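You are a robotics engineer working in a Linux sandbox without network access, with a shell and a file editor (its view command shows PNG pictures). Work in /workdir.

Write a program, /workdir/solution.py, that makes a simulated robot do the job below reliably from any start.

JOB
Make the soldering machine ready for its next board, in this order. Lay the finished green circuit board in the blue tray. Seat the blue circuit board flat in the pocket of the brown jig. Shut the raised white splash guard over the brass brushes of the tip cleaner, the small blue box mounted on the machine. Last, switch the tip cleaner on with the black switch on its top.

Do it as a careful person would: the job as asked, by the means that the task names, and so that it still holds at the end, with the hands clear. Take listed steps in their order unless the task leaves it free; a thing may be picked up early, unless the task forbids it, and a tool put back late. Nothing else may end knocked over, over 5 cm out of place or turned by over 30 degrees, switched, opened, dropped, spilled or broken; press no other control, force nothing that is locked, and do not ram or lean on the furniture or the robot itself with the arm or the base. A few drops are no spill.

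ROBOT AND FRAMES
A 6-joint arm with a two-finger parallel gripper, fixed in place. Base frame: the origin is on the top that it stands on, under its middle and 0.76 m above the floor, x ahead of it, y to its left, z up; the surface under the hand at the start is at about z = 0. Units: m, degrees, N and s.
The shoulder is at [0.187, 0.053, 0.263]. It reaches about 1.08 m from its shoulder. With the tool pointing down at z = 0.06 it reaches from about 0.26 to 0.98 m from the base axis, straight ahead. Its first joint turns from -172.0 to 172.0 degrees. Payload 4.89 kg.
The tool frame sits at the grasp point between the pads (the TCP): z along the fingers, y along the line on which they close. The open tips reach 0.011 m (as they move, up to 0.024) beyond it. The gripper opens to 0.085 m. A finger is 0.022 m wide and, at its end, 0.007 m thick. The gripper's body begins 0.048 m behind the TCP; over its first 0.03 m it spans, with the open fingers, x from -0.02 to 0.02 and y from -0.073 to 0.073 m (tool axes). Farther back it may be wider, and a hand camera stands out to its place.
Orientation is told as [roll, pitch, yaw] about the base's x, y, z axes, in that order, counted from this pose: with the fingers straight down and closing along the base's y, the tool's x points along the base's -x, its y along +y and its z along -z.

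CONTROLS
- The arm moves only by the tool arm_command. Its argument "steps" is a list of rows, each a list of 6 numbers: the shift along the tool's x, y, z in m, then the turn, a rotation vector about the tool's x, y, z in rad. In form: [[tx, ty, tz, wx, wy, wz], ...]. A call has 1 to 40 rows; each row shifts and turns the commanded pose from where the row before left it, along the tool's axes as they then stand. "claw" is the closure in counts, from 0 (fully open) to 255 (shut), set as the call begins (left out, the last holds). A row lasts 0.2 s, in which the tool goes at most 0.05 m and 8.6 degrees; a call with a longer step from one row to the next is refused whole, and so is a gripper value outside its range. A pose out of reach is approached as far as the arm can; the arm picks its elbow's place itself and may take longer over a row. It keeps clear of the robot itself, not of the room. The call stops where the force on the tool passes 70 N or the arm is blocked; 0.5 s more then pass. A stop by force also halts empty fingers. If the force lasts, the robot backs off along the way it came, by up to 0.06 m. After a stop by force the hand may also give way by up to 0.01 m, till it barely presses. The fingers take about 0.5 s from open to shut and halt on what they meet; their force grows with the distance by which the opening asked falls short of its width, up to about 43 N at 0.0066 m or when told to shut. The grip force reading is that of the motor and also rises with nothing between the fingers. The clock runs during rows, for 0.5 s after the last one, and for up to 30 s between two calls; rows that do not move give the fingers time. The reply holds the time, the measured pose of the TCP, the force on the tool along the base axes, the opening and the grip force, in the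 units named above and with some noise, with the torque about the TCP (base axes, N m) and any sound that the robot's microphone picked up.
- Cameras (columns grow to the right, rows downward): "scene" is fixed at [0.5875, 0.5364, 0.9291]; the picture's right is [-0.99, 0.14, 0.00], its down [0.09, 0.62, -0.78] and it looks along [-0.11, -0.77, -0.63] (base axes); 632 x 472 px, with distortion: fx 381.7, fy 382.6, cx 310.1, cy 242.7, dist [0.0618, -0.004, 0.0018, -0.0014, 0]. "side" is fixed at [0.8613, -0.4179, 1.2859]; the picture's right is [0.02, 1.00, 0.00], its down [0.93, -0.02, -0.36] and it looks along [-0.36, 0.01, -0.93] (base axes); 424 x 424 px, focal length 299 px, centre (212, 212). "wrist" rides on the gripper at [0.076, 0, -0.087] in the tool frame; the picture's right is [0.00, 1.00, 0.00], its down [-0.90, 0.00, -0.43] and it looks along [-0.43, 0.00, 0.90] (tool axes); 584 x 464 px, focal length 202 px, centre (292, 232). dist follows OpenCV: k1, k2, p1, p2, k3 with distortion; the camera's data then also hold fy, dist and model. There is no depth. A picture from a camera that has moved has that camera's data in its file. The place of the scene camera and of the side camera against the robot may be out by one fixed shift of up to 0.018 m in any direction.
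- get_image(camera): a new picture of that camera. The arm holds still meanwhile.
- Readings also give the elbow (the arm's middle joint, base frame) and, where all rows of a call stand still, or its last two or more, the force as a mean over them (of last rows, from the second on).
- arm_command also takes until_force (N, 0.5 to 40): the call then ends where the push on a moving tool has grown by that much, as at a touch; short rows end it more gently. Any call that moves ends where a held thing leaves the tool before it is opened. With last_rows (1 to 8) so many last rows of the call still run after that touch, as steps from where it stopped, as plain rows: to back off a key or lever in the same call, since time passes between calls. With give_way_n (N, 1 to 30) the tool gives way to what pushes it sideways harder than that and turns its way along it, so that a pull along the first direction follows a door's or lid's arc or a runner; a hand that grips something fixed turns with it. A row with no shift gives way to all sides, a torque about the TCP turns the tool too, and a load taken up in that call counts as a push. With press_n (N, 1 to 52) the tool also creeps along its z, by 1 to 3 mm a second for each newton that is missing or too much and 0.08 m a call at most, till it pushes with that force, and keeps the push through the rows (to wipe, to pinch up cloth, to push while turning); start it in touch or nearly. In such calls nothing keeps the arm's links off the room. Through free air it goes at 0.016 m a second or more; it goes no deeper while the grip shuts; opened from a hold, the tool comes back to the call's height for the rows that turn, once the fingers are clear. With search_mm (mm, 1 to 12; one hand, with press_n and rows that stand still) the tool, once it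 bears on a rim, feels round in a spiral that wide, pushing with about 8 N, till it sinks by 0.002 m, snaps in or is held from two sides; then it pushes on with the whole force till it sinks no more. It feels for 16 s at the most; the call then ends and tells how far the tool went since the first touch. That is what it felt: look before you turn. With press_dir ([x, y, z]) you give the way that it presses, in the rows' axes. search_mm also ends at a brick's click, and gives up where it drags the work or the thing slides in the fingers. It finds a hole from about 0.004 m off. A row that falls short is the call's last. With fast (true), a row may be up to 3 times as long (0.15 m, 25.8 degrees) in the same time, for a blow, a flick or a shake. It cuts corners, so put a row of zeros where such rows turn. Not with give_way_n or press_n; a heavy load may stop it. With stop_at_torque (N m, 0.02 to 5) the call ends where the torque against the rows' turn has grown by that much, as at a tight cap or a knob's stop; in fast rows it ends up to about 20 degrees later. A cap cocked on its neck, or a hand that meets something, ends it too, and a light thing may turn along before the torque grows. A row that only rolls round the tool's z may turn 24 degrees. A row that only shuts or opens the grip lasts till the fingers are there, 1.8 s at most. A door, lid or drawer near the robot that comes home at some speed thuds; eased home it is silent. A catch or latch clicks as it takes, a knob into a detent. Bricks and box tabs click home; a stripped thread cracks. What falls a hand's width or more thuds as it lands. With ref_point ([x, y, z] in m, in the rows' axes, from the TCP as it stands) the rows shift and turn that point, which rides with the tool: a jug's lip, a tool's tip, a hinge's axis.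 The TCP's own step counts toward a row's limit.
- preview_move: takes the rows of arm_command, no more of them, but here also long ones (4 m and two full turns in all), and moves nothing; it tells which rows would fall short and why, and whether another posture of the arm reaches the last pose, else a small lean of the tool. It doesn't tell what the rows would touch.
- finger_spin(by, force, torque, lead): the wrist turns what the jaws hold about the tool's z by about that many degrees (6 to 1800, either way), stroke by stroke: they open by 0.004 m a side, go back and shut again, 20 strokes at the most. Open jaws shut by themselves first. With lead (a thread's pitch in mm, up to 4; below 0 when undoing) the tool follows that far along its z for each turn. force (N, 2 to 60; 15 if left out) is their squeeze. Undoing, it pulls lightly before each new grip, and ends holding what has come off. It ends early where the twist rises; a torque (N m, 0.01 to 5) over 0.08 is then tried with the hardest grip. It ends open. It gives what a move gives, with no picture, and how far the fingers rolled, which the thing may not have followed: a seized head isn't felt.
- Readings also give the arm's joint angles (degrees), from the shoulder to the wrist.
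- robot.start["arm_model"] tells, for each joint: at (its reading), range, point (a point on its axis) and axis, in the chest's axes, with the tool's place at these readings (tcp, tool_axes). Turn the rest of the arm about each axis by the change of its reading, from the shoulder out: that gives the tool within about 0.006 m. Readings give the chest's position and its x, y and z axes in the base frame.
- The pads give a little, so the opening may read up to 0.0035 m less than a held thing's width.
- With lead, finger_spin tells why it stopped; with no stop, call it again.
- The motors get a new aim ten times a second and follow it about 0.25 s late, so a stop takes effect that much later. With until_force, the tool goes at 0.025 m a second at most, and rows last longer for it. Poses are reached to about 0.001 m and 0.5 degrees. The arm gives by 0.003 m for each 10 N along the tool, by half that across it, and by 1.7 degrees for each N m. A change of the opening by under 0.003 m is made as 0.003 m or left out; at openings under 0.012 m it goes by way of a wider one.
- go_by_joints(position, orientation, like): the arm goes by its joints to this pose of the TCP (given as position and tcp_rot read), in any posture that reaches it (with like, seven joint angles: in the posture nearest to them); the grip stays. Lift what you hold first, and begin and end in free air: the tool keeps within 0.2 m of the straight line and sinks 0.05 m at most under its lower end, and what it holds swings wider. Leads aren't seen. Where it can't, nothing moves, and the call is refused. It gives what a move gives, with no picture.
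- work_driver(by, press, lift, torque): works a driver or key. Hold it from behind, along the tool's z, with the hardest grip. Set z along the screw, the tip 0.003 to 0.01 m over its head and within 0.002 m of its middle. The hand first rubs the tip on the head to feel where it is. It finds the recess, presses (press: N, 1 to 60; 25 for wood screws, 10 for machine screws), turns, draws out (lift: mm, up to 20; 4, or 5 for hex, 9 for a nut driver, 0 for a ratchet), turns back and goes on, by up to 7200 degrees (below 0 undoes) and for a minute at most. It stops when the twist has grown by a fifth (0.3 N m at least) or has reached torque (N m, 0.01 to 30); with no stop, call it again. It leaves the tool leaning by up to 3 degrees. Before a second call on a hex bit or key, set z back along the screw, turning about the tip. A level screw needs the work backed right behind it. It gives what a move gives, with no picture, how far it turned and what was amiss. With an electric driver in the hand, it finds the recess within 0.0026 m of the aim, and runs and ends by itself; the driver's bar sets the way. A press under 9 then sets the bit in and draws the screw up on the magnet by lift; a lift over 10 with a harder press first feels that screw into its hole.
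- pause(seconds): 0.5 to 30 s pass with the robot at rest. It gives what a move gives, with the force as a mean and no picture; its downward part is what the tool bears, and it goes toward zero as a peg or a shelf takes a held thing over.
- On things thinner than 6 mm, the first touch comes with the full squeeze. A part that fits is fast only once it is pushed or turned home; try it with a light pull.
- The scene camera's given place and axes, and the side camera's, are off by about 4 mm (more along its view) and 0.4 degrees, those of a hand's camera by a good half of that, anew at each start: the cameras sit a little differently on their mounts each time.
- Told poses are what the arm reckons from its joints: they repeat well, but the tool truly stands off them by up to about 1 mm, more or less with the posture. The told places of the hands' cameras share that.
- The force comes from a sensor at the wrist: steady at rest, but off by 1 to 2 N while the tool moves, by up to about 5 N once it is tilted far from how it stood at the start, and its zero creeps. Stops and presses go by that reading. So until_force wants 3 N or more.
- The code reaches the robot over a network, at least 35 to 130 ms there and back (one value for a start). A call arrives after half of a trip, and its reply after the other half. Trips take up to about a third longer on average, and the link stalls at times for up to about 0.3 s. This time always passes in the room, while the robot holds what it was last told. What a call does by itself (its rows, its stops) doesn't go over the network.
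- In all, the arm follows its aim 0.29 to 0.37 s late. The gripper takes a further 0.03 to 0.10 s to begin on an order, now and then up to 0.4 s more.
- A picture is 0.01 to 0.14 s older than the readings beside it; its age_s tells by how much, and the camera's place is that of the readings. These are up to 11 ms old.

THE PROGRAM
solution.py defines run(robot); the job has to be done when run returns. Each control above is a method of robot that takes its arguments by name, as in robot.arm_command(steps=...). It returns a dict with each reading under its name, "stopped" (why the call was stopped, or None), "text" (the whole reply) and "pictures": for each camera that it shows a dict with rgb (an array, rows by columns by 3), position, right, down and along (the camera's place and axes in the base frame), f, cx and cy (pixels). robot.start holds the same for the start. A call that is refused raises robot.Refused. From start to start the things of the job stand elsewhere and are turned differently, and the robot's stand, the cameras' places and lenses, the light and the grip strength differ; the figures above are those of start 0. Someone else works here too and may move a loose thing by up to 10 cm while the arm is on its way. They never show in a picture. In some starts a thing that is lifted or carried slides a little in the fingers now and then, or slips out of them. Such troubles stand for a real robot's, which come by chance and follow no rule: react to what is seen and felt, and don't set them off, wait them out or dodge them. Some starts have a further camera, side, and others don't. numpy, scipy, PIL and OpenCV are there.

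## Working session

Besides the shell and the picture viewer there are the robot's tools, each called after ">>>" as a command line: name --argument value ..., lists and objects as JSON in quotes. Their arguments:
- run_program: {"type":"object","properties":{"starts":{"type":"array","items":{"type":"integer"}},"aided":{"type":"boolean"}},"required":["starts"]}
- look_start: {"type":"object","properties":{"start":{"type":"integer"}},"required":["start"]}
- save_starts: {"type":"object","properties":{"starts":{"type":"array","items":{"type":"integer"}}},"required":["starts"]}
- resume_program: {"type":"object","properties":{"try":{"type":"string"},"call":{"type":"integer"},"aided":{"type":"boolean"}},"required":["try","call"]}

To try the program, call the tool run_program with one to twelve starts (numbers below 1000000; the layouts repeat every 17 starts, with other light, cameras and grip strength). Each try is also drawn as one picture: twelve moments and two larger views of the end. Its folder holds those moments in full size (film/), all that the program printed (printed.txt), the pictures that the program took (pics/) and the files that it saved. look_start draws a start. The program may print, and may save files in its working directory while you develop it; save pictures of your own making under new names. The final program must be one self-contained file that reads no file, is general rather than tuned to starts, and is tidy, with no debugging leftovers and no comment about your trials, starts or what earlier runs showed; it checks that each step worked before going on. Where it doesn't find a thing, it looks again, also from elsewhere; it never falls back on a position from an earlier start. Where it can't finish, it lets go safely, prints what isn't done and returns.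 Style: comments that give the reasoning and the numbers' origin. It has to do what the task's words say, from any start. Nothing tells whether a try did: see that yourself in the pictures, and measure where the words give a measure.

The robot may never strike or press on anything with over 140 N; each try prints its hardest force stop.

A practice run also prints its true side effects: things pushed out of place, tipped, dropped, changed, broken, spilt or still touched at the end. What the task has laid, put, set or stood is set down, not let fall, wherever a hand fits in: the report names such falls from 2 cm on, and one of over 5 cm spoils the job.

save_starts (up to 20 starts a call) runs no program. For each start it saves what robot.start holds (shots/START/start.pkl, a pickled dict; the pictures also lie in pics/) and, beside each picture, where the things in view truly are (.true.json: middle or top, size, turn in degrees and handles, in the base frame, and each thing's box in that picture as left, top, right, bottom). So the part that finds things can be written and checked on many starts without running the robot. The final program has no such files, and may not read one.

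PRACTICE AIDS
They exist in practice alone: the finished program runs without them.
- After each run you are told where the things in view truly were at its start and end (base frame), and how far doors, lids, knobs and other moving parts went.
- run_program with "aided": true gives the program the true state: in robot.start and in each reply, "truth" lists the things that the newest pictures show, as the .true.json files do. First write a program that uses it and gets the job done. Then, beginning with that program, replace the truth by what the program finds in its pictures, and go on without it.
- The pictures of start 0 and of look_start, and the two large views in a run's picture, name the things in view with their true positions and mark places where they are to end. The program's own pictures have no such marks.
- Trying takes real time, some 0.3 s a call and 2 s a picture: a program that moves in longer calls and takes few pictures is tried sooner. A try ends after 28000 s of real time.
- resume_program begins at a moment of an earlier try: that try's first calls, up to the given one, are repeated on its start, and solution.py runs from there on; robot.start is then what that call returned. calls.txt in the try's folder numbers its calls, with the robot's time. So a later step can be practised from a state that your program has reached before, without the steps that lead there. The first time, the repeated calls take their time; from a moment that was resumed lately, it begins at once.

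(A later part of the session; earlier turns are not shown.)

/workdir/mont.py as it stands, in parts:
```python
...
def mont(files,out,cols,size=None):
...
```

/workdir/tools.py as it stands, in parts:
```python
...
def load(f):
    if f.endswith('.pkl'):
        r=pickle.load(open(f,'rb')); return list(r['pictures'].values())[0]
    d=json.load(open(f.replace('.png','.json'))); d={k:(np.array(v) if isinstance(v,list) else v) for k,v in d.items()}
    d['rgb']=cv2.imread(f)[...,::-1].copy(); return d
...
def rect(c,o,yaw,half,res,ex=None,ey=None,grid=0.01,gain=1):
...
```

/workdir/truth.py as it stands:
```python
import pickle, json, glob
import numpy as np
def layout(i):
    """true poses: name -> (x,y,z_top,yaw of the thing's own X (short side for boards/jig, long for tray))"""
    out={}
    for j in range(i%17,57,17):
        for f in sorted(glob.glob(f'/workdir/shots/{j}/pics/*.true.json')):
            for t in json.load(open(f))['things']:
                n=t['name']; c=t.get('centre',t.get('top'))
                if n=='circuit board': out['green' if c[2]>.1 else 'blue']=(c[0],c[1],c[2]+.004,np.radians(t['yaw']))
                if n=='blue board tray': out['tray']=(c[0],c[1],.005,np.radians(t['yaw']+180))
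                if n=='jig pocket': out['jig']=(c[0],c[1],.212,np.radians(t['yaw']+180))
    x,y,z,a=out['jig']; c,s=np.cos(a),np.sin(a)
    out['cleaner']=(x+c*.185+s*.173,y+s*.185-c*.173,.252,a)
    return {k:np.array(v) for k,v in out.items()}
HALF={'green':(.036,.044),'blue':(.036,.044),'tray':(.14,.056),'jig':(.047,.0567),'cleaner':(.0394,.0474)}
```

```bash
cd /workdir && cat src/e_job.py
```

```text
# ---------------------------------------------------------------- the job

GRIP_DEPTH = 0.009  # the TCP over a board's top: the tips, 15 mm on, then end 4 mm over its feet


class Slipped(Trouble):
    """The board has left the fingers."""


def lifted(pose, by):
    return pose[0] + by * UP, pose[1]


def half_turns(axes):
    """Boards, jig and tray look the same turned half round."""
    return [axes, axes @ turn(np.pi * UP)]


def apart(pose, other):
    """The level distance between two poses, and the turn between them, half turns aside."""
    return np.linalg.norm((pose[0] - other[0])[:2]), abs(wrap(heading(pose[1]) - heading(other[1]), np.pi))


def spot(view, thing, middle, reach, heights):
    """The thing's pose near middle, or None; and the likeliest place for another look, or None."""
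    likeliest = (0.3, None)
    for group in heights:
        score, pose = max((search(view, thing, middle, reach, 0.003, height)[0] for height in group),
                          key=lambda found: found[0])
        LOG('  spot', thing.name, round(float(score), 2), np.round(pose[0], 3))
        if score > 0.55:  # true places score 0.7 to 0.9, the end of a longer thing about 0.5
            found = fit([view], thing, pose, LEVEL)
            LOG('    fit', np.round(found.pose[0], 4), round(heading(found.pose[1])/DEG, 1), round(found.match, 2))
            if found.match > 0.45:
                return found.pose, pose[0]
        likeliest = max(likeliest, (score, pose[0]), key=lambda found: found[0])
    return None, likeliest[1]


def measure_board(view, board, middle, reach):
    """A board's full pose from a close view, or None."""
    score, pose = search(view, board, middle, reach, 0.002, middle[2])[0]
    outline = fit([view], board, pose, ANY_WAY)
    pose = fit_rings(view, outline.pose, ANY_WAY) if score > 0.35 else None
    LOG('  board', round(float(score), 2), round(outline.match, 2), np.round(outline.pose[0], 4), pose and (np.round(pose[0], 4), np.round(Rotation.from_matrix(pose[1]).as_euler('xyz', degrees=True), 2)))
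    if pose is None and score > 0.55 and outline.match > 0.6:  # glare on the rings
        pose = outline.pose
    if pose is not None and slant(pose[1]) < 1.5 * DEG:  # no more than the noise: level is the better guess
        level = (pose[0], turn(heading(pose[1]) * UP))
        pose = fit_rings(view, level, LEVEL) or level
    return pose


class Job:
    def __init__(self, robot):
        self.robot = robot
        self.arm = Arm(robot)
        self.casts = {name: colour_cast(picture) for name, picture in robot.start["pictures"].items()}
        self.mount = np.zeros(7)
        self.jig = self.cleaner = None
        self.held = None  # the held board's pose in the tool frame

    # ---- looking

    def view(self, camera="wrist"):
        picture = self.robot.get_image(camera=camera)["pictures"][camera]
        SAVE(picture, camera, self)
        if camera != "wrist":
            return View(picture, self.casts[camera])
        view = View(picture, self.casts[camera], self.mount)
        for part in hand_parts(self.arm.width):
            view.hide(to_base(self.arm.pose, part))
        return view

    def view_past_board(self):
        view = self.view()
        if self.held is not None:
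            view.hide(to_base(self.arm.pose, to_base(self.held, rectangle(*BOARD_HALF))))
        return view

    def look_over(self, place):
        """Take the wrist camera high over a place, to see some 0.2 m round it."""
        out = place[:2] - self.arm.hub[:2]
        azimuth = np.arctan2(out[1], out[0])
        # The picture is widest sideways, so that side covers what the arm cannot reach over.
        radius = np.clip(np.linalg.norm(out), 0.36, 0.72)
        middle = np.r_[self.arm.hub[:2] + radius * out / np.linalg.norm(out), np.clip(place[2] + 0.23, 0.32, 0.44)]
        ahead = 0.045 if self.held is None else 0.12  # of the fingers, or of the board between them
        poses = [(middle - ahead * axes[:, 0], axes) for axes in (tool(azimuth + s * np.pi / 2) for s in (1, -1))]
        last = self.arm.posture(self.arm.aim)[2]
        self.travel(min(poses, key=lambda pose: abs(self.arm.posture(pose)[2] - last)))
        return self.view_past_board()

    def likely_places(self, thing, views, heights):
        """Up to three places that these views suggest, those that most agree on first."""
        found = [(score, pose[0]) for view in views for height in heights
                 for score, pose in search(view, thing, (0.4, 0.0), 0.9, 0.007, height, 2)
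                 if score > 0.35 and 0.2 < np.linalg.norm((pose[0] - self.arm.hub)[:2]) < 1.0]
        support = [sum(score ** 2 for score, other in found if np.linalg.norm(other - place) < 0.06)
                   for _, place in found]
        places = []
        for index in np.argsort(support)[::-1]:
            if all(np.linalg.norm((found[index][1] - place)[:2]) > 0.1 for place in places):
                places.append(found[index][1])
        return places[:3]

    def places(self, thing, near):
        """Places to look for a thing: where it was, where the cameras see it, then all round."""
        if near is not None:
            yield near
        heights = [thing.height] if near is None or thing not in (GREEN, BLUE) else [0.01, 0.135, 0.2]
        yield from self.likely_places(thing, [self.view(camera) for camera in self.casts], heights)
        for azimuth in np.array([0, 35, 70, -35, -70]) * DEG:
            view = self.look_over(self.arm.hub + (0.55 * np.cos(azimuth), 0.55 * np.sin(azimuth), 0))
            yield from self.likely_places(thing, [view], heights)

    def find(self, thing, near=None):
        """Look, from one place after another, until the wrist camera has the thing's outline."""
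        heights = [[thing.height], [BOARD_HEIGHT, *REST_HEIGHTS]] if thing in (GREEN, BLUE) else [[thing.height]]
        for place in self.places(thing, near):
            for _ in range(2):
                pose, likeliest = spot(self.look_over(place), thing, place, 0.2, heights)
                if pose is not None and not (thing is BLUE and self.on_cleaner(pose)):
                    return pose
                if likeliest is None or np.linalg.norm((likeliest - place)[:2]) < 0.04:
                    break
                place = likeliest
        raise Trouble(f"the {thing.name} is nowhere to be seen")

    def on_cleaner(self, pose):
        return np.linalg.norm(to_own(self.jig, pose[0]) - CLEANER_FROM_JIG) < 0.08

    def survey(self):
        """Find the jig, and from views all round it, how the wrist camera sits on its mount."""
        for _ in range(3):
            jig = self.find(JIG, None if self.jig is None else self.jig[0])
            self.jig = jig = (np.r_[jig[0][:2], JIG.height], jig[1])
            views = []
            azimuth, _, last = self.arm.posture(self.arm.aim)
            for share, height in zip((1, 1 / 3, -1 / 3, -1), (0.16, 0.08, 0.08, 0.08)):
                axes = tool(azimuth - np.copysign(125 * DEG, last) * share)
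                self.travel((jig[0] - axes @ (0.03, 0, height), axes))
                views.append(self.view())
            found = fit(views, JIG, jig, LEVEL_AT_HEIGHT, find_mount=True)
            LOG('  survey', np.round(found.pose[0], 4), round(heading(found.pose[1])/DEG, 2), round(found.match, 2), np.round(found.mount*1e3, 1))
            if found.match > 0.65:
                self.mount = found.mount
                # Of the jig's two like ends, Y is the one toward the robot, which works from the front.
                axes = max(half_turns(found.pose[1]), key=lambda axes: axes[:, 1] @ (self.arm.hub - jig[0]))
                self.jig = (found.pose[0], axes)
                return
        raise Trouble("the views of the jig do not agree")

    # ---- moving

    def check_move(self, stopped):
        if self.held is not None and self.arm.width < 0.06:
            self.held = None
            raise Slipped("the board slipped out of the fingers")
        if stopped:
            raise Trouble("the hand met something on its way")

    def travel(self, pose):
        """Go up to the travel height, over, and down to the pose; little shifts go straight."""
        arm = self.arm
        step = 0.045 if self.held is None else 0.03
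        if np.linalg.norm((pose[0] - arm.aim[0])[:2]) > 0.02 or np.linalg.norm(turn_of(arm.aim[1].T @ pose[1])) > 0.3:
            if arm.aim[0][2] < TRAVEL - 0.005:
                self.check_move(arm.rise(TRAVEL - arm.aim[0][2], step))
            over = lifted(pose, max(0, TRAVEL - pose[0][2]))
            self.check_move(arm.follow(arm.arc_to(over)))
            if pose[0][2] >= TRAVEL:
                return
        self.check_move(arm.go(pose, step))

    def clearance(self, pose):
        """The least distance from the hand at this pose to the machine and the robot's foot."""
        points = to_base(pose, HAND)
        boxes = [(to_own(self.jig, points), box) for box in MACHINE_BOXES] + [(points, STAND_BOX)]
        return min(np.maximum(low - own, own - high).max(1).min() for own, (low, high) in boxes)

    def roomiest(self, choices):
        """Of (pose, cost, ...) choices, the reachable one with the most room, up to 3 cm, less its cost."""
        choices = [c for c in choices if self.arm.reaches(c[0]) and self.arm.reaches(lifted(c[0], 0.06))]
        if not choices:
            raise Trouble("the place is out of reach")
        return max(choices, key=lambda c: min(self.clearance(c[0]), 0.03) - c[1]
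                   - 0.001 * abs(self.arm.posture(c[0])[2]))

    # ---- boards

    def grasp_for(self, pose):
        """The tool's pose for a grip across the board's 72 mm, off its middle if that gives room."""
        grasps = [((to_base((pose[0], axes), (0, slide, GRIP_DEPTH)), axes @ tool(np.pi / 2)), abs(slide) / 2)
                  for axes in half_turns(pose[1]) for slide in (0, 0.02, -0.02)]
        return self.roomiest(grasps)[0]

    def pick_up(self, board, pose):
        """Close in on the board, looking again at each stop in case it was moved; tells if it is held."""
        arm = self.arm
        arm.grip(ROUND_BOARD)
        for _ in range(3):
            self.travel(lifted(self.grasp_for(pose), 0.07))
            seen = measure_board(self.view(), board, pose[0], 0.12)
            if seen is None:
                return False
            (shift, twist), pose = apart(seen, pose), seen
            if shift < 0.01 and twist < 8 * DEG:
                break
        else:
            return False
        grasp = self.grasp_for(pose)
        self.travel(lifted(grasp, 0.06))
        blocked = arm.go(lifted(grasp, 0.014), 0.005, until_force=6)  # the tips are now 10 mm over the board
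        seen = None if blocked else measure_board(self.view(), board, pose[0], 0.03)
        if seen is not None and apart(seen, pose) < (0.004,) and not arm.go(grasp, 0.002, until_force=5):
            arm.grip(SHUT)
            if abs(arm.width - 0.071) < 0.005:
                self.held = (to_own(arm.pose, seen[0]), arm.pose[1].T @ seen[1])
                self.check_move(arm.rise(0.04, 0.01))
                return True
            arm.grip(ROUND_BOARD)
        arm.rise(0.06)
        return False

    def measure_held(self, board):
        """Renew the board's pose in the hand, since it may slide; gives the view past it."""
        view = self.view()
        pose = measure_board(view, board, to_base(self.arm.pose, self.held[0]), 0.04)
        if pose is not None:
            self.held = (to_own(self.arm.pose, pose[0]), self.arm.pose[1].T @ pose[1])
            LOG('  held', np.round(self.held[0]*1e3, 1), np.round(Rotation.from_matrix(self.held[1] @ DOWN).as_euler('xyz', degrees=True), 1))
        view.hide(to_base(self.arm.pose, to_base(self.held, rectangle(*BOARD_HALF))))
        return view

    def holding_at(self, pose):
        """The tool's poses that bring the held board to this pose, either way round."""
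        return [(pose[0] - axes @ self.held[1].T @ self.held[0], axes @ self.held[1].T) for axes in half_turns(pose[1])]

    def nearest_holding(self, pose):
        return max(self.holding_at(pose), key=lambda held: held[1][:, 0] @ self.arm.aim[1][:, 0])

    def release(self):
        self.arm.grip(OFF_BOARD)
        self.held = None
        self.arm.rise(0.012, 0.004)
        self.arm.rise(0.05, claw=OPEN)

    def lay_in_tray(self, tray):
        """Set the held green board down on the floor of a compartment; gives the tray's pose."""
        arm = self.arm
        for _ in range(4):
            spots = [(np.r_[to_base(tray, (x, 0, 0))[:2], TRAY_FLOOR + BOARD_HEIGHT], tray[1]) for x in COMPARTMENTS]
            choices = [(pose, 0.05 * abs(x) + max(0, self.arm.posture(pose)[1] - 148 * DEG), x)
                       for x, place in zip(COMPARTMENTS, spots) for pose in self.holding_at(place)]
            pose, _, x = self.roomiest(choices)
            self.travel(lifted(pose, 0.08))
            found = fit([self.measure_held(GREEN)], TRAY, tray, LEVEL_AT_HEIGHT)
            LOG('  tray', np.round(found.pose[0], 4), round(heading(found.pose[1])/DEG, 2), round(found.match, 2), x)
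            if found.match < 0.5 or apart(found.pose, tray) > (0.008,):
                tray = self.find(TRAY, tray[0])
                tray = (np.r_[tray[0][:2], TRAY.height], tray[1])
                continue
            tray = found.pose
            pose = self.nearest_holding((np.r_[to_base(tray, (x, 0, 0))[:2], TRAY_FLOOR + BOARD_HEIGHT], tray[1]))
            self.check_move(arm.go(lifted(pose, 0.014), 0.005, until_force=6))
            touched = arm.touch_down(0.024, 3)
            self.check_move(False)
            LOG('  tray touch', touched, round(arm.pose[0][2] - pose[0][2], 4))
            if touched and arm.pose[0][2] < pose[0][2] + 0.005:  # the rim would stop it 9 mm higher
                self.release()
                return tray
        raise Trouble("the green board does not come down on the tray's floor")

    def lies_in_tray(self, pose, tray):
        corners = to_own(tray, to_base(pose, rectangle(*BOARD_HALF)))
        return (abs(corners[:, :2]) < TRAY.half).all() and slant(pose[1]) < 4 * DEG and pose[0][2] < 0.018

    def green_to_tray(self):
        tray = self.find(TRAY)
        tray = (np.r_[tray[0][:2], TRAY.height], tray[1])
        near = None
        for _ in range(6):
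            pose = self.find(GREEN, near)
            near = pose[0]
            try:
                if not self.pick_up(GREEN, pose):
                    continue
                tray = self.lay_in_tray(tray)
            except Slipped:
                near = self.after_slip()
                continue
            near = np.r_[self.arm.pose[0][:2], TRAY_FLOOR + BOARD_HEIGHT]
            pose = measure_board(self.view(), GREEN, near, 0.05)
            if pose is not None and self.lies_in_tray(pose, tray):
                return
        raise Trouble("the green board is not in the tray")

    def after_slip(self):
        """Open the hand and let the board come to rest; gives the place to look first."""
        LOG('SLIPPED')
        self.arm.rise(0.03, claw=OPEN)
        self.arm.read(self.robot.pause(seconds=1.0))
        return np.r_[self.arm.pose[0][:2], min(self.arm.pose[0][2], GREEN.height)]

    def overhang(self, pose):
        """By how much the board's worst corner is outside the pocket's opening; below 0 it fits."""
        corners = abs(to_own(self.jig, to_base(pose, rectangle(*BOARD_HALF)))[:, :2])
        return (corners - BOARD_HALF - POCKET_PLAY).max()

    def seat_in_jig(self):
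        """Bring the held blue board over the pocket until the fingertips rest on its walls, and let go.

        The fingers don't fit into the pocket, so the board sinks the last 7 mm by itself.
        It has 1 mm of play, about what the arm's moves scatter by: so board and jig are
        measured in one picture and the hand comes down anew until they line up.
        """
        arm = self.arm
        pose = self.roomiest([(pose, 0) for pose in self.holding_at(lifted(self.jig, 0.05))])[0]
        self.travel(pose)
        down, tries = False, 0
        for _ in range(20):
            found = fit([self.measure_held(BLUE)], JIG, self.jig, LEVEL, reaches=(4, 2))
            LOG('  jig', np.round(found.pose[0], 4), round(heading(found.pose[1])/DEG, 2), round(found.match, 2))
            if found.match < 0.4 or apart(found.pose, self.jig) > (0.003,):
                jig = self.find(JIG, self.jig[0])
                self.jig = (jig[0], max(half_turns(jig[1]), key=lambda axes: axes[:, 1] @ self.jig[1][:, 1]))
                self.travel(self.roomiest([(pose, 0) for pose in self.holding_at(lifted(self.jig, 0.05))])[0])
                down = False
                continue
            self.jig = found.pose
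            board = (to_base(arm.pose, self.held[0]), arm.pose[1] @ self.held[1])
            LOG('  rel', np.round(to_own(self.jig, board[0])*1e3, 2), round(wrap(heading(board[1])-heading(self.jig[1]), np.pi)/DEG, 2), 'overhang', round(self.overhang(board)*1e3, 2), down)
            if down and self.overhang(board) < -0.0006 + 0.00005 * tries:
                self.release()
                return
            if down:
                tries += 1
                self.check_move(arm.rise(0.012))
            self.check_move(arm.go(self.nearest_holding(lifted(self.jig, 0.016)), 0.01))
            down = arm.go(self.nearest_holding(lifted(self.jig, -0.005)), 0.0015, until_force=3)
            self.check_move(False)
        raise Trouble("the blue board does not line up with the pocket")

    def is_seated(self, pose):
        """With one edge on a wall, a board leans by 2 degrees and its middle is 1.6 mm higher."""
        corners = to_own(self.jig, to_base(pose, rectangle(*BOARD_HALF)))
        LOG('  seated?', np.round(corners*1e3, 1).tolist())
        return self.overhang(pose) < 0.0005 and corners[:, 2].max() < SEATED + 0.0017

    def blue_to_jig(self):
        near = None
        for _ in range(6):
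            pose = self.find(BLUE, near)
            near = pose[0]
            try:
                if not self.pick_up(BLUE, pose):
                    continue
                self.seat_in_jig()
            except Slipped:
                near = self.after_slip()
                continue
            near = self.jig[0]
            view = self.view()
            self.jig = fit([view], JIG, self.jig, LEVEL, reaches=(2,)).pose
            pose = fit_rings(view, lifted(self.jig, SEATED), ANY_WAY)
            if pose is not None and self.is_seated(pose):
                return
            break
        raise Trouble("the blue board is not seated")

    # ---- the tip cleaner

    def cleaner_axes(self, cleaner):
        """The tool's axes for guard and switch.

        The fingers lean away from the machine's front, which gives the reach, and toward X,
        so that their end slopes more than the rocker (12 degrees) and presses one half only.
        Their narrow side faces the way that the guard swings.
        """
        places = to_base(cleaner, [HINGE + (0, -0.025, 0.14), SWITCH_PLACE + (0, 0, 0.06), (-0.04, 0.08, 0.16)])
        for twist in np.array([0, 20, -20, 40, -40]) * DEG:
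            for lean in np.arange(25, 46, 2.5) * DEG:
                along = cleaner[1] @ (0.6 * np.sin(lean), -0.8 * np.sin(lean), -np.cos(lean))
                back = np.cross(along, cleaner[1][:, 0])
                back /= np.linalg.norm(back)
                axes = np.c_[back, np.cross(along, back), along] @ turn(twist * UP)
                if all(self.arm.reaches((place, axes)) for place in places):
                    return axes
        raise Trouble("the tip cleaner is out of reach")

    def view_cleaner(self, shift=(0, 0, 0)):
        """From in front of the guard and 7 cm over it, the camera looks down on the cleaner."""
        self.travel((to_base(self.cleaner, np.add((-0.04, 0.08, 0.16), shift)), self.cleaner_axes(self.cleaner)))
        return self.view()

    def find_cleaner(self):
        """Measure the cleaner's top, and on it the switch; keeps both."""
        self.cleaner = (to_base(self.jig, CLEANER_FROM_JIG), self.jig[1])
        self.arm.rise(max(0, 0.40 - self.arm.aim[0][2]), 0.045)  # over the raised guard's 0.345
        for shift in ((0, 0, 0), (0, 0.05, 0), (0.04, 0.1, 0.03)):
            view = self.view_cleaner(shift)
            score, (place, _) = search(view, CLEANER, self.cleaner[0], 0.14, 0.002, CLEANER.height)[0]
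            found = fit([view], CLEANER, (place, self.cleaner[1]), LEVEL_AT_HEIGHT)
            dark, (switch, _) = search(view, SWITCH, to_base(found.pose, SWITCH_PLACE), 0.008, 0.0005, SWITCH.height)[0]
            LOG('  cleaner', round(float(score), 2), round(found.match, 2), np.round(to_own(self.jig, found.pose[0])*1e3, 1), round(float(dark), 2), np.round(to_own(found.pose, switch)*1e3, 1))
            if score > 0.5 and found.match > 0.45 and dark > 0.5:
                self.cleaner, self.switch = found.pose, switch
                return
        raise Trouble("the tip cleaner is nowhere to be seen")

    def patch(self, view, xs, ys, z):
        """The pixels of a level rectangle given in the cleaner's axes."""
        x, y = np.meshgrid(np.arange(*xs, 0.001), np.arange(*ys, 0.001))
        return view.project(to_base(self.cleaner, np.dstack([x, y, np.full_like(x, z)])))

    def shut_guard(self):
        """Reach behind the guard with shut fingers, lead it round its hinge and feel it lie flat."""
        arm = self.arm
        self.find_cleaner()
        arm.grip(SHUT)
        axes = self.cleaner_axes(self.cleaner)

        def edge_at(y, z):
            """The pose with the fingers' leading edge at this place from the hinge."""
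            return to_base(self.cleaner, HINGE + (0, y, z)) - axes @ (SHUT_TIPS * (-1, 0, 1)), axes

        for _ in range(3):
            self.check_move(arm.go(edge_at(0.06, 0.12)))
            self.check_move(arm.go(edge_at(-0.025, 0.115), 0.03))
            self.check_move(arm.go(edge_at(-0.025, 0.072), 0.005, until_force=8))
            # The edge runs 72 mm from the hinge, and 2 mm off the guard's plane for its thickness.
            angles = np.arange(100, 9, -5) * DEG + 0.002 / 0.072
            arm.follow([edge_at(0.072 * np.cos(a), 0.072 * np.sin(a)) for a in angles], 0.005, until_force=12)
            touched = arm.touch_down(0.022, 4)
            height = arm.pose[0][2] - edge_at(0.072, 0)[0][2]
            arm.rise(0.05)
            view = self.view_cleaner()
            plate = view.sample(view.ratios, self.patch(view, (-0.086, -0.067), (-0.035, 0.008), 0.006))
            white = (abs(plate).max(2) < 0.2).mean()  # the brass under it has b near -0.7
            LOG('  guard', touched, round(height, 4), round(white, 2))
            if touched and height < 0.008 and white > 0.8:
                return
        raise Trouble("the splash guard does not lie shut")

    def brushes_turn(self):
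        """Whether the brass beside the guard changes between pictures more than the still top does."""
        views = [self.view_cleaner(), self.view(), self.view()]
        brass = self.patch(views[0], (-0.059, -0.044), (-0.03, 0.03), -0.012)
        top = self.patch(views[0], (-0.03, 0.03), (-0.04, 0.04), 0)
        change = [np.std([view.sample(view.rgb, pixels) for view in views], 0).mean() for pixels in (brass, top)]
        LOG('  brushes', np.round(change, 2))
        return change[0] > 2.5 * change[1]

    def switch_on(self):
        """Press the rocker's raised half, marked I, with the fingers' lowest corner."""
        arm = self.arm
        axes = self.cleaner_axes(self.cleaner)
        corner = min((axes @ (SHUT_TIPS * (x, y, 1)) for x in (1, -1) for y in (1, -1)), key=lambda c: c[2])
        # The raised half lies toward the brushes; the rocker is 16 mm long and tips at about 3.5 N.
        for x, y, force in ((-0.006, 0.001, 7), (-0.004, -0.001, 10), (-0.008, 0.002, 10)):
            place = self.switch + self.cleaner[1] @ (x, y, 0) - corner
            self.check_move(arm.go((place + 0.03 * UP, axes), 0.03))
            self.check_move(arm.go((place + 0.009 * UP, axes), 0.01))
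            arm.touch_down(0.015, force)
            arm.rise(0.04)
            if self.brushes_turn():
                return
        raise Trouble("the brushes do not turn")

    def withdraw(self):
        """Set down what is still held, where it can rest, and lift the hand clear."""
        arm = self.arm
        if self.held is not None:
            arm.rise(-arm.aim[0][2], 0.004, until_force=4)
            self.release()
        if arm.aim[0][2] < TRAVEL:
            arm.rise(TRAVEL - arm.aim[0][2])


def run(robot):
    job = Job(robot)
    steps = [("measure the machine", job.survey),
             ("lay the green board in the blue tray", job.green_to_tray),
             ("seat the blue board in the jig", job.blue_to_jig),
             ("shut the splash guard", job.shut_guard),
             ("switch the tip cleaner on", job.switch_on)]
    for index, (name, step) in enumerate(steps):
        try:
            step()
        except (Trouble, robot.Refused) as trouble:
            print(f"Stopped: {trouble}. Not done: {'; '.join(name for name, _ in steps[index:])}.")
            try:
                job.withdraw()
            except (Trouble, robot.Refused) as trouble:
                print(f"The hand could not withdraw: {trouble}.")
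            return
        print(f"Done: {name}.")
```

```bash
cd /workdir && cat mont.py tools.py; cat > /tmp/a.py <<'E'
import sys; sys.path.insert(0,'/workdir')
import pickle, numpy as np, cv2
ims=[]
for n in (31,32,33,34,36,37,39,40,41):
    d=pickle.load(open(f'runs/010_start0/p{n:03d}.pkl','rb')); p=d['pictures']['wrist']
    print(n,p.get('age_s'), list(p.keys()) if n==31 else '')
    im=p['rgb'][150:330,220:420]
    ims.append(cv2.resize(im,None,fx=2.5,fy=2.5,interpolation=cv2.INTER_CUBIC))
rows=[np.hstack(ims[i:i+3]) for i in (0,3,6)]
cv2.imwrite('v/a.png',np.vstack(rows)[...,::-1])
E
python /tmp/a.py; tail -30 runs/010_start0/calls.txt | cut -c1-200
```

```text
import sys, cv2, numpy as np
def mont(files,out,cols,size=None):
    ims=[cv2.imread(f) if isinstance(f,str) else f for f in files]
    h=max(i.shape[0] for i in ims); w=max(i.shape[1] for i in ims)
    rows=(len(ims)+cols-1)//cols
    M=np.zeros((rows*h,cols*w,3),np.uint8)
    for k,i in enumerate(ims):
        M[k//cols*h:k//cols*h+i.shape[0],k%cols*w:k%cols*w+i.shape[1]]=i
    if size: M=cv2.resize(M,None,fx=size,fy=size,interpolation=cv2.INTER_CUBIC if size>1 else cv2.INTER_AREA)
    cv2.imwrite(out,M)
if __name__=='__main__':
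    mont(sys.argv[3:],sys.argv[1],int(sys.argv[2]))
import numpy as np, cv2, pickle, json
from mont import mont
def load(f):
    if f.endswith('.pkl'):
        r=pickle.load(open(f,'rb')); return list(r['pictures'].values())[0]
    d=json.load(open(f.replace('.png','.json'))); d={k:(np.array(v) if isinstance(v,list) else v) for k,v in d.items()}
    d['rgb']=cv2.imread(f)[...,::-1].copy(); return d
def proj(c,P):
    d=np.asarray(P,float)-c['position']; z=d@c['along']; x=d@c['right']/z; y=d@c['down']/z
    if 'dist' in c:
        k1,k2,p1,p2,k3=c['dist']; r=x*x+y*y; g=1+r*(k1+r*(k2+r*k3))
        x,y=x*g+2*p1*x*y+p2*(r+2*x*x), y*g+p1*(r+2*y*y)+2*p2*x*y
    return np.stack([c['cx']+c['f']*x, c['cy']+c.get('fy',c['f'])*y],-1)
def rect(c,o,yaw,half,res,ex=None,ey=None,grid=0.01,gain=1):
    n=int(2*half/res); a=(np.arange(n)+.5)*res-half
    if ex is None:
        ex=np.array([np.cos(np.radians(yaw)),np.sin(np.radians(yaw)),0]); ey=np.array([-ex[1],ex[0],0])
    P=np.array(o)+a[None,:,None]*ex-a[:,None,None]*ey
    uv=proj(c,P).astype(np.float32)-.5
    im=cv2.remap(c['rgb'][...,::-1],uv[...,0],uv[...,1],cv2.INTER_CUBIC)
    im=np.clip(im.astype(float)*gain,0,255).astype(np.uint8)
    if grid:
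        for g in np.arange(-np.floor(half/grid),np.floor(half/grid)+1)*grid:
            k=int(round((g+half)/res))
            for h in np.arange(-np.floor(half/grid),np.floor(half/grid)+1)*grid:
                m=int(round((h+half)/res)); cv2.circle(im,(k,m),1 if (g or h) else 3,(0,255,255),-1)
    return im
31 0.103 ['position', 'right', 'down', 'along', 'f', 'cx', 'cy', 'age_s', 'rgb']
32 0.098 
33 0.077 
34 0.1 
36 0.102 
37 0.079 
39 0.104 
40 0.104 
41 0.104 
81 117.2 s arm_command
82 125.7 s arm_command
83 128.5 s arm_command
84 129.8 s arm_command
85 131.1 s arm_command
86 131.3 s get_image
87 133.1 s arm_command
88 134.3 s arm_command
89 137.4 s arm_command
90 138.5 s arm_command
91 140.1 s arm_command
92 140.2 s get_image
93 140.2 s get_image
94 140.4 s get_image
95 142.1 s arm_command
96 143.4 s arm_command
97 146.3 s arm_command
98 147.4 s arm_command
99 149.0 s arm_command
100 149.1 s get_image
101 149.2 s get_image
102 149.3 s get_image
103 151.0 s arm_command
104 152.3 s arm_command
105 155.2 s arm_command
106 156.3 s arm_command
107 157.8 s arm_command
108 157.9 s get_image
109 158.0 s get_image
110 158.1 s get_image
```

View /workdir/v/a.png

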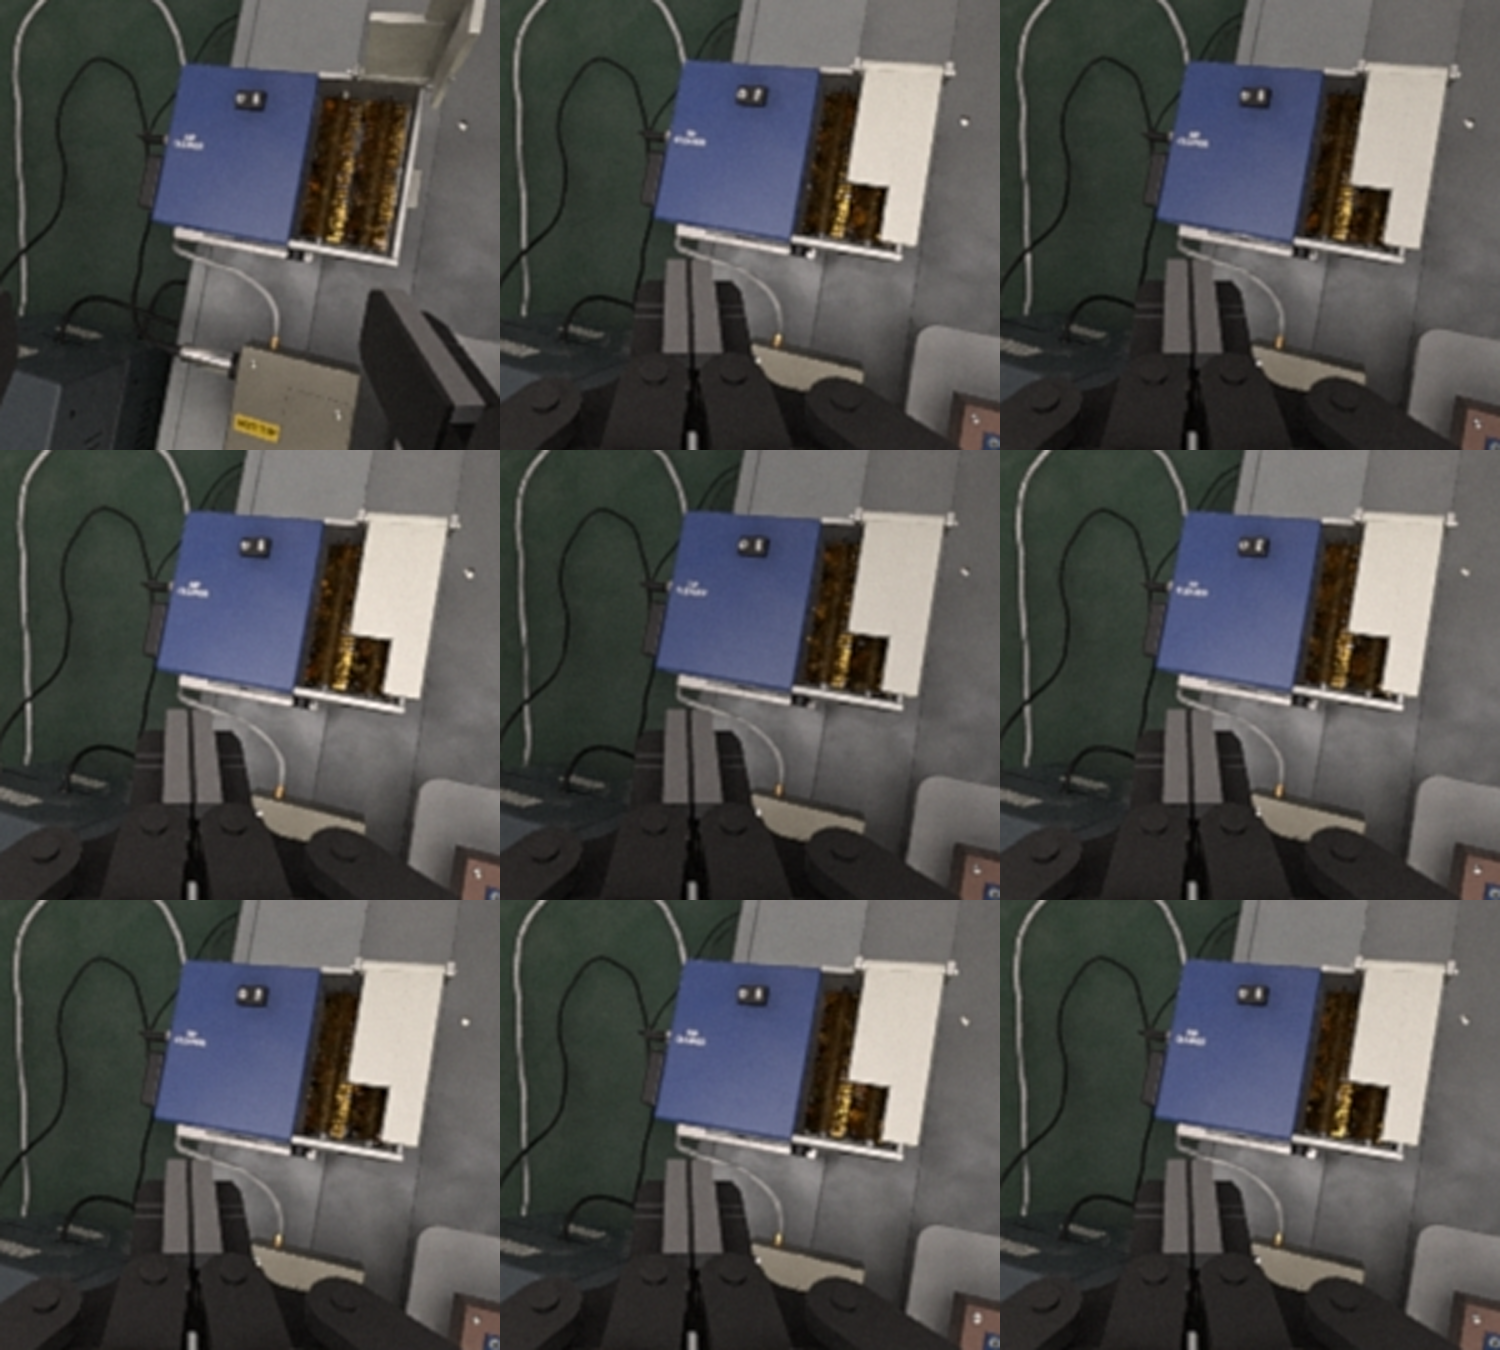

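```bash
cd /workdir && python -c "
import json
for c in ('side','scene','wrist'):
    d=json.load(open(f'shots/0/pics/000_{c}.true.json'))
    for t in (d if isinstance(d,list) else d.get('things',d)): print(c,t)
" | cut -c1-330; cat dev/e5.py; ls runs/008_start1; cat runs/008_start1/printed.txt | tail -40 | cut -c1-220
```

```text
side {'name': 'circuit board', 'centre': [0.475, -0.456, 0.186], 'size': [0.072, 0.088, 0.012], 'yaw': -94.0, 'tilt': 0, 'foot_top_z': [0.18, 0.192], 'box': [191, 208, 211, 230]}
side {'name': 'blue board tray', 'top': [0.3, -0.178, 0.003], 'size': [0.272, 0.106], 'yaw': -180.0}
side {'name': 'circuit board', 'centre': [0.719, 0.035, 0.006], 'size': [0.072, 0.088, 0.012], 'yaw': 75.0, 'tilt': 0, 'foot_top_z': [0.0, 0.012], 'box': [312, 275, 332, 300]}
side {'name': 'jig pocket', 'top': [0.465, -0.612, 0.2], 'size': [0.074, 0.09], 'yaw': -180.0}
side {'name': 'splash guard', 'centre': [0.564, -0.829, 0.295], 'handles': [[0.56, -0.833, 0.342]], 'moves': 'turns', 'axis': [1.0, 0.0, 0.0], 'pivot': [0.57, -0.832, 0.256], 'now': 90.0, 'shut_open': [0.0, 105.0], 'box': [84, 227, 99, 245]}
side {'name': 'tip cleaner switch', 'centre': [0.645, -0.812, 0.254], 'handles': [[0.646, -0.812, 0.257]], 'moves': 'turns', 'axis': [0.0, -1.0, 0.0], 'pivot': [0.645, -0.812, 0.252], 'now': -12.0, 'shut_open': [-12.0, 12.0]}
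scene {'name': 'circuit board', 'centre': [0.475, -0.456, 0.186], 'size': [0.072, 0.088, 0.012], 'yaw': -94.0, 'tilt': 0, 'foot_top_z': [0.18, 0.192], 'box': [288, 219, 317, 235]}
scene {'name': 'blue board tray', 'top': [0.3, -0.178, 0.003], 'size': [0.272, 0.106], 'yaw': -180.0}
scene {'name': 'circuit board', 'centre': [0.719, 0.035, 0.006], 'size': [0.072, 0.088, 0.012], 'yaw': 75.0, 'tilt': 0, 'foot_top_z': [0.0, 0.012], 'box': [205, 398, 249, 432]}
scene {'name': 'jig pocket', 'top': [0.465, -0.612, 0.2], 'size': [0.074, 0.09], 'yaw': -180.0}
scene {'name': 'splash guard', 'centre': [0.564, -0.829, 0.295], 'handles': [[0.56, -0.833, 0.342]], 'moves': 'turns', 'axis': [1.0, 0.0, 0.0], 'pivot': [0.57, -0.832, 0.256], 'now': 90.0, 'shut_open': [0.0, 105.0], 'box': [259, 135, 270, 158]}
scene {'name': 'tip cleaner switch', 'centre': [0.645, -0.812, 0.254], 'handles': [[0.646, -0.812, 0.257]], 'moves': 'turns', 'axis': [0.0, -1.0, 0.0], 'pivot': [0.645, -0.812, 0.252], 'now': -12.0, 'shut_open': [-12.0, 12.0]}
wrist {'name': 'circuit board', 'centre': [0.475, -0.456, 0.186], 'size': [0.072, 0.088, 0.012], 'yaw': -94.0, 'tilt': 0, 'foot_top_z': [0.18, 0.192], 'box': [215, 214, 245, 245]}
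wrist {'name': 'blue board tray', 'top': [0.3, -0.178, 0.003], 'size': [0.272, 0.106], 'yaw': -180.0}
wrist {'name': 'circuit board', 'centre': [0.719, 0.035, 0.006], 'size': [0.072, 0.088, 0.012], 'yaw': 75.0, 'tilt': 0, 'foot_top_z': [0.0, 0.012], 'box': [360, 255, 386, 274]}
wrist {'name': 'jig pocket', 'top': [0.465, -0.612, 0.2], 'size': [0.074, 0.09], 'yaw': -180.0}
wrist {'name': 'splash guard', 'centre': [0.564, -0.829, 0.295], 'handles': [[0.56, -0.833, 0.342]], 'moves': 'turns', 'axis': [1.0, 0.0, 0.0], 'pivot': [0.57, -0.832, 0.256], 'now': 90.0, 'shut_open': [0.0, 105.0], 'box': [41, 268, 88, 298]}
wrist {'name': 'tip cleaner switch', 'centre': [0.645, -0.812, 0.254], 'handles': [[0.646, -0.812, 0.257]], 'moves': 'turns', 'axis': [0.0, -1.0, 0.0], 'pivot': [0.645, -0.812, 0.252], 'now': -12.0, 'shut_open': [-12.0, 12.0], 'box': [99, 293, 107, 299]}
def run(robot):
    A=Arm(robot); print(A.upper,A.fore,A.offset,A.hand,A.link)
    jig=[t for t in robot.start['truth'] if t['name']=='jig pocket'][0]
    yaw=np.radians(jig['yaw']+180); M=turn(yaw*UP)
    C=np.array([*jig['top'][:2],.252])+M@[.185,-.173,0]
    hinge=C+M@[-.0905,-.047,.004]
    out=(C-A.hub)*[1,1,0]; out/=np.linalg.norm(out)
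    for t in range(15,46,5):
        R=tool(yaw+np.pi/2,np.cross(out,UP)*np.radians(t))
        # keep the tool's y square to the guard's swing
        x=np.cross(M[:,0],R[:,2]); x/=np.linalg.norm(x); x*=np.sign(x@R[:,0]); R=np.c_[x,np.cross(R[:,2],x),R[:,2]]
        E=R@[-.011,0,.024]
        e=min(A.posture(q-E,R)[1] for q in (hinge+M@[0,-.025,.12],C+M@[0,-.028,.04]))
        print(t,np.degrees(e))
        if e>np.radians(22): break
    A.grip(255)
    A.swing(hinge+M@[0,.1,.2]-E,R); A.pic('g0')
    A.go(hinge+M@[0,-.025,.12]-E); A.pic('g1')
    A.go(hinge+M@[0,-.025,.072]-E,step=.02); A.pic('g2')
    arc=lambda a:(hinge+M@[0,.072*np.cos(a)-.002*np.sin(a),.072*np.sin(a)+.002*np.cos(a)]-E,R)
    a0=100
    for a in (80,60,40,20,8):
        A.follow([arc(np.radians(b)) for b in np.linspace(a0,a,5)[1:]],step=.01); a0=a
        A.pic(f'h{a}'); A.pic(f's{a}','scene')
    A.go(A.aim[0]-.02*UP,step=.001,until_force=4); print(A.last['text']); print('edge',M.T@(A.p+E-hinge))
    A.go(A.aim[0]+.05*UP); A.pic('g3')
    # switch
    corners=[R@[sx*.011,sy*.007,.024] for sx in (1,-1) for sy in (1,-1)]
    print(np.round([M.T@c for c in corners],4))
    K=min(corners,key=lambda c:c[2])
    sw=C+M@[-.011,-.028,0]
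    A.go(sw+.04*UP-K); A.pic('w0')
    A.go(sw+.012*UP-K); A.pic('w1')
    for i in range(3):
        A.go(A.aim[0]-.012*UP,step=.001,until_force=3); print(A.last['text']); print('corner',M.T@(A.p+K-C))
        print(robot.pause(seconds=.5)['text'])
        A.pic(f'w{i+2}')
    A.go(A.aim[0]+.05*UP); A.pic('w5')
    A.go(A.aim[0]+M@[-.03,.12,.03]); A.pic('w6'); A.pic('s6','scene')
    print(robot.pause(seconds=1)['text'])
calls.txt
film
film.png
g0.pkl
g1.pkl
g2.pkl
g3.pkl
h20.pkl
h40.pkl
h60.pkl
h8.pkl
h80.pkl
pics
printed.txt
s20.pkl
s40.pkl
s6.pkl
s60.pkl
s8.pkl
s80.pkl
solution.py
w0.pkl
w1.pkl
w2.pkl
w3.pkl
w4.pkl
w5.pkl
w6.pkl
grip_width: 0.0
grasp_force: 26.9
joint angles: [-16.6, 59.1, 0.0, 36.4, 124.9, 84.7, -154.2]
elbow: [0.4121, -0.0971, 0.481]
joints allow a turn about the tool's z of: [330.0, -20.0]
chest position: [-0.0001, 0.0001, 0.2629]
chest axes: [[1.0, 0.0, 0.0], [0.0, 1.0, 0.0], [0.0, 0.0, 1.0]]
heard: click
stopped in row 5: the force on the tool changed by as much as was asked; the commanded pose now lies on the row's line, as far along as the tool got
corner [-0.01150897 -0.02768587  0.00270418]
t: 36.9
position: [1.025, -0.1237, 0.2825]
tcp_rot: [-18.3, 24.0, 135.1]
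ft_force: [1.0, -2.4, -0.3]
mean force: [1.2, -2.44, -0.07]
wrist_torque: [0.23, 0.07, 0.11]
grip_width: 0.0
grasp_force: 26.9
joint angles: [-16.6, 59.1, 0.0, 36.4, 125.0, 84.6, -154.2]
elbow: [0.4121, -0.0971, 0.481]
chest position: [-0.0001, 0.0001, 0.2629]
chest axes: [[1.0, 0.0, 0.0], [0.0, 1.0, 0.0], [0.0, 0.0, 1.0]]
w4 [('splash guard', -0.0), ('tip cleaner switch', 11.9), ('left brass roller brush', 3398.9), ('right brass roller brush', 3398.9)]
  -> [1.0247, -0.1229, 0.3327] [-18.3, 24.0, 135.1] err [-0.1  0.9  0.7] None F [0.7, -2.4, -0.7] J [-16.5, 58.5, 0.0, 30.2, 118.1, 84.7, -154.1] [ -17.   30. -154.] []
w5 [('splash guard', -0.0), ('tip cleaner switch', 11.9), ('left brass roller brush', 6330.8), ('right brass roller brush', 6330.8)]
  -> [0.9178, -0.0594, 0.3619] [-18.5, 24.2, 135.0] err [-0.9  0.8 -0.1] None F [0.5, -2.9, -0.2] J [-14.1, 37.0, 0.0, 64.8, 131.7, 85.8, -152.0] [ -14.   65. -152.] []
w6 [('splash guard', -0.0), ('tip cleaner switch', 11.9), ('left brass roller brush', 9755.2), ('right brass roller brush', 9755.2), ('sliding table', 0.0)]
s6 [('splash guard', -0.0), ('tip cleaner switch', 11.9), ('left brass roller brush', 10068.5), ('right brass roller brush', 10068.5), ('sliding table', 0.0)]
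t: 41.6
position: [0.9181, -0.0597, 0.3616]
tcp_rot: [-18.3, 24.0, 135.1]
ft_force: [1.0, -2.6, -0.2]
mean force: [1.13, -2.71, -0.35]
wrist_torque: [0.27, 0.11, 0.15]
grip_width: 0.0
grasp_force: 26.5
joint angles: [-14.1, 37.2, 0.0, 64.5, 131.3, 85.8, -152.0]
elbow: [0.311, -0.0559, 0.6021]
chest position: [-0.0001, 0.0001, 0.2629]
chest axes: [[1.0, 0.0, 0.0], [0.0, 1.0, 0.0], [0.0, 0.0, 1.0]]
```

```bash
cd /workdir && cat > /tmp/a.py <<'E'
import sys; sys.path.insert(0,'/workdir')
import pickle, numpy as np, cv2
ims=[]
def L(n): return pickle.load(open(f'runs/010_start0/p{n:03d}.pkl','rb'))['pictures']['wrist']
for a in (33,36,39):
    P=[L(a+i) for i in range(3)]
    print([np.round(p['position'],4).tolist() for p in P])
    c=[p['rgb'][165:265,290:410].astype(float) for p in P]
    row=[c[1],c[2],np.clip(abs(c[0]-c[1])*6,0,255),np.clip(abs(c[1]-c[2])*6,0,255)]
    ims.append(np.hstack([cv2.resize(r.astype(np.uint8),None,fx=3.5,fy=3.5,interpolation=cv2.INTER_NEAREST) for r in row]))
cv2.imwrite('v/a.png',np.vstack(ims)[...,::-1])
E
python /tmp/a.py
```

```text
[[0.5819, -0.7223, 0.5201], [0.5819, -0.7223, 0.52], [0.5819, -0.7222, 0.5198]]
[[0.5815, -0.72, 0.5217], [0.5816, -0.72, 0.5216], [0.5816, -0.72, 0.5216]]
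[[0.5825, -0.7212, 0.5201], [0.5825, -0.7211, 0.5202], [0.5825, -0.7212, 0.5203]]
```

View /workdir/v/a.png

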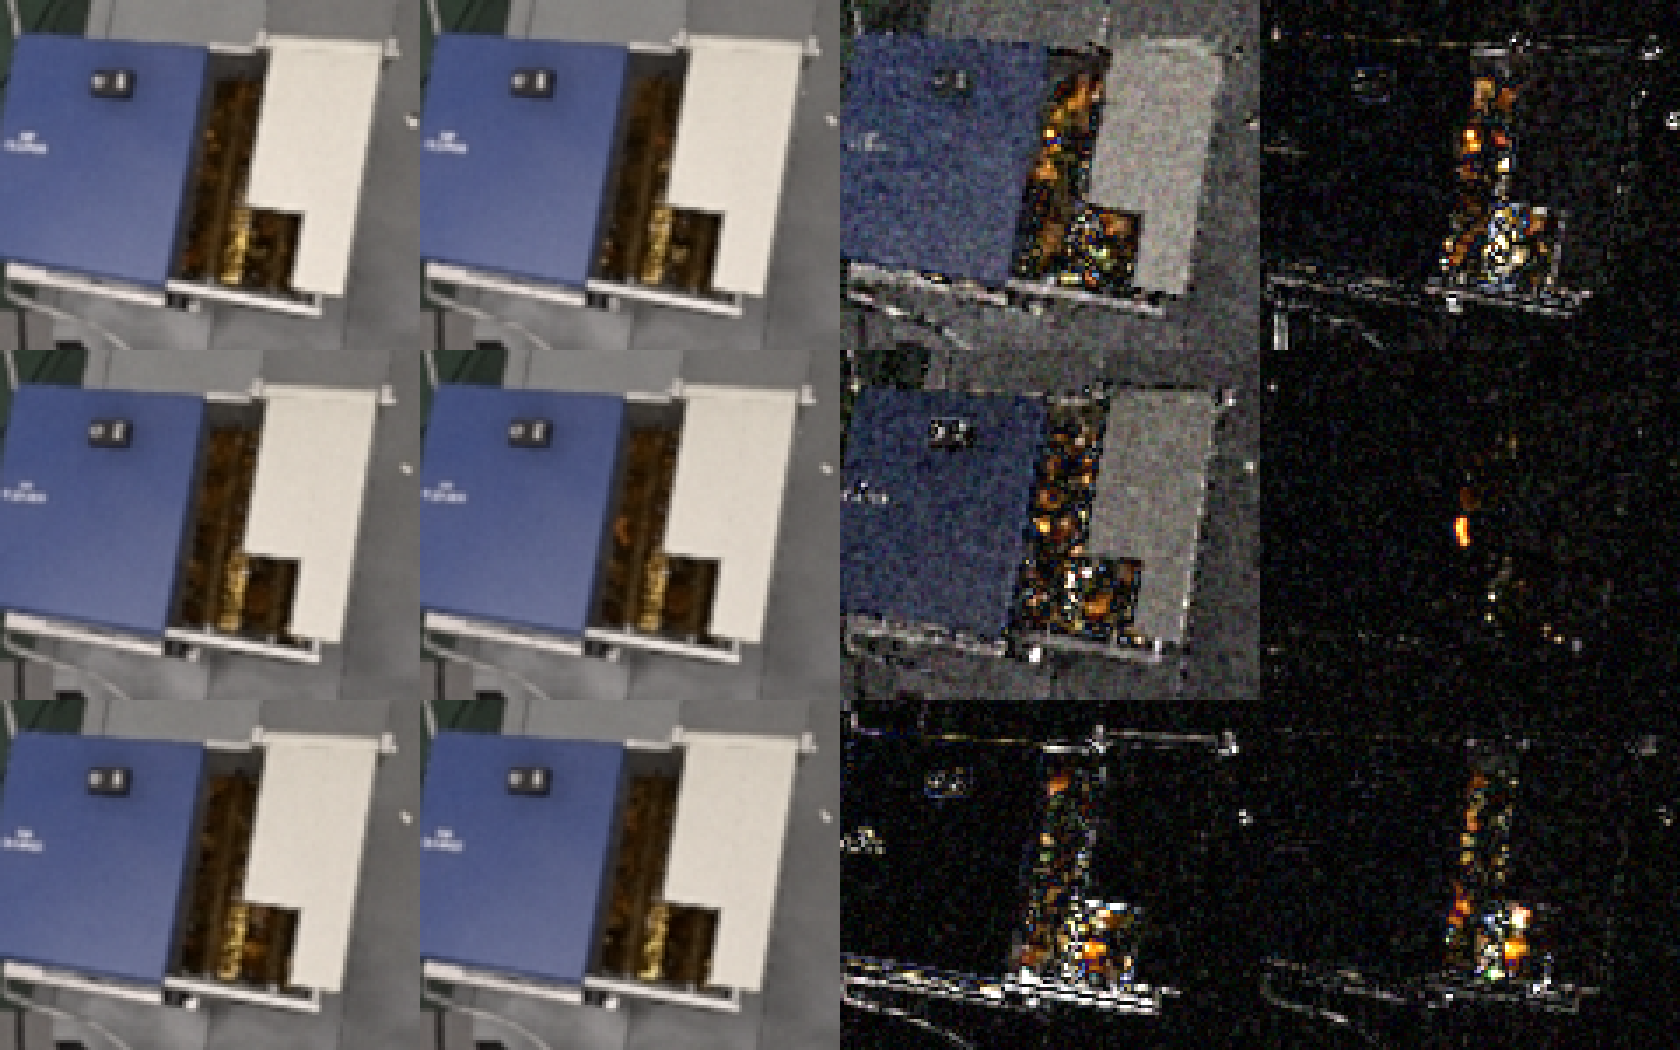

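```bash
cd /workdir && cat > /tmp/a.py <<'E'
import sys; sys.path.insert(0,'/workdir')
from tools import *
from truth import layout
import json
for c in ('side','scene','wrist'):
    try:
        d=json.load(open(f'shots/1/pics/000_{c}.true.json'))
    except Exception: continue
    for t in (d if isinstance(d,list) else d.get('things',d)):
        if 'switch' in t['name']: sw=t
        if 'jig' in t['name']: jig=t
print(sw,jig)
ims=[]
for n in ('g0','g3','w0','w5','w6','h8'):
    c=load(f'runs/008_start1/{n}.pkl')
    o=np.array(sw['pivot'])+[0,0,.004]
    print(n,np.round(c['position']-o,3))
    ims.append(rect(c,o,jig['yaw']+180,0.02,0.0001,grid=0.005,gain=1.6))
mont(ims,'v/a.png',3)
E
python /tmp/a.py
```

```text
{'name': 'tip cleaner switch', 'centre': [1.031, -0.118, 0.254], 'handles': [[1.031, -0.117, 0.257]], 'moves': 'turns', 'axis': [0.71, -0.71, 0.0], 'pivot': [1.03, -0.118, 0.252], 'now': -12.0, 'shut_open': [-12.0, 12.0]} {'name': 'jig pocket', 'top': [0.761, -0.104, 0.2], 'size': [0.074, 0.09], 'yaw': -135.0}
g0 [-0.114 -0.055  0.331]
g3 [-0.094 -0.076  0.183]
w0 [ 0.004 -0.051  0.169]
w5 [ 0.003 -0.05   0.183]
w6 [-0.105  0.013  0.212]
h8 [-0.094 -0.076  0.144]
```

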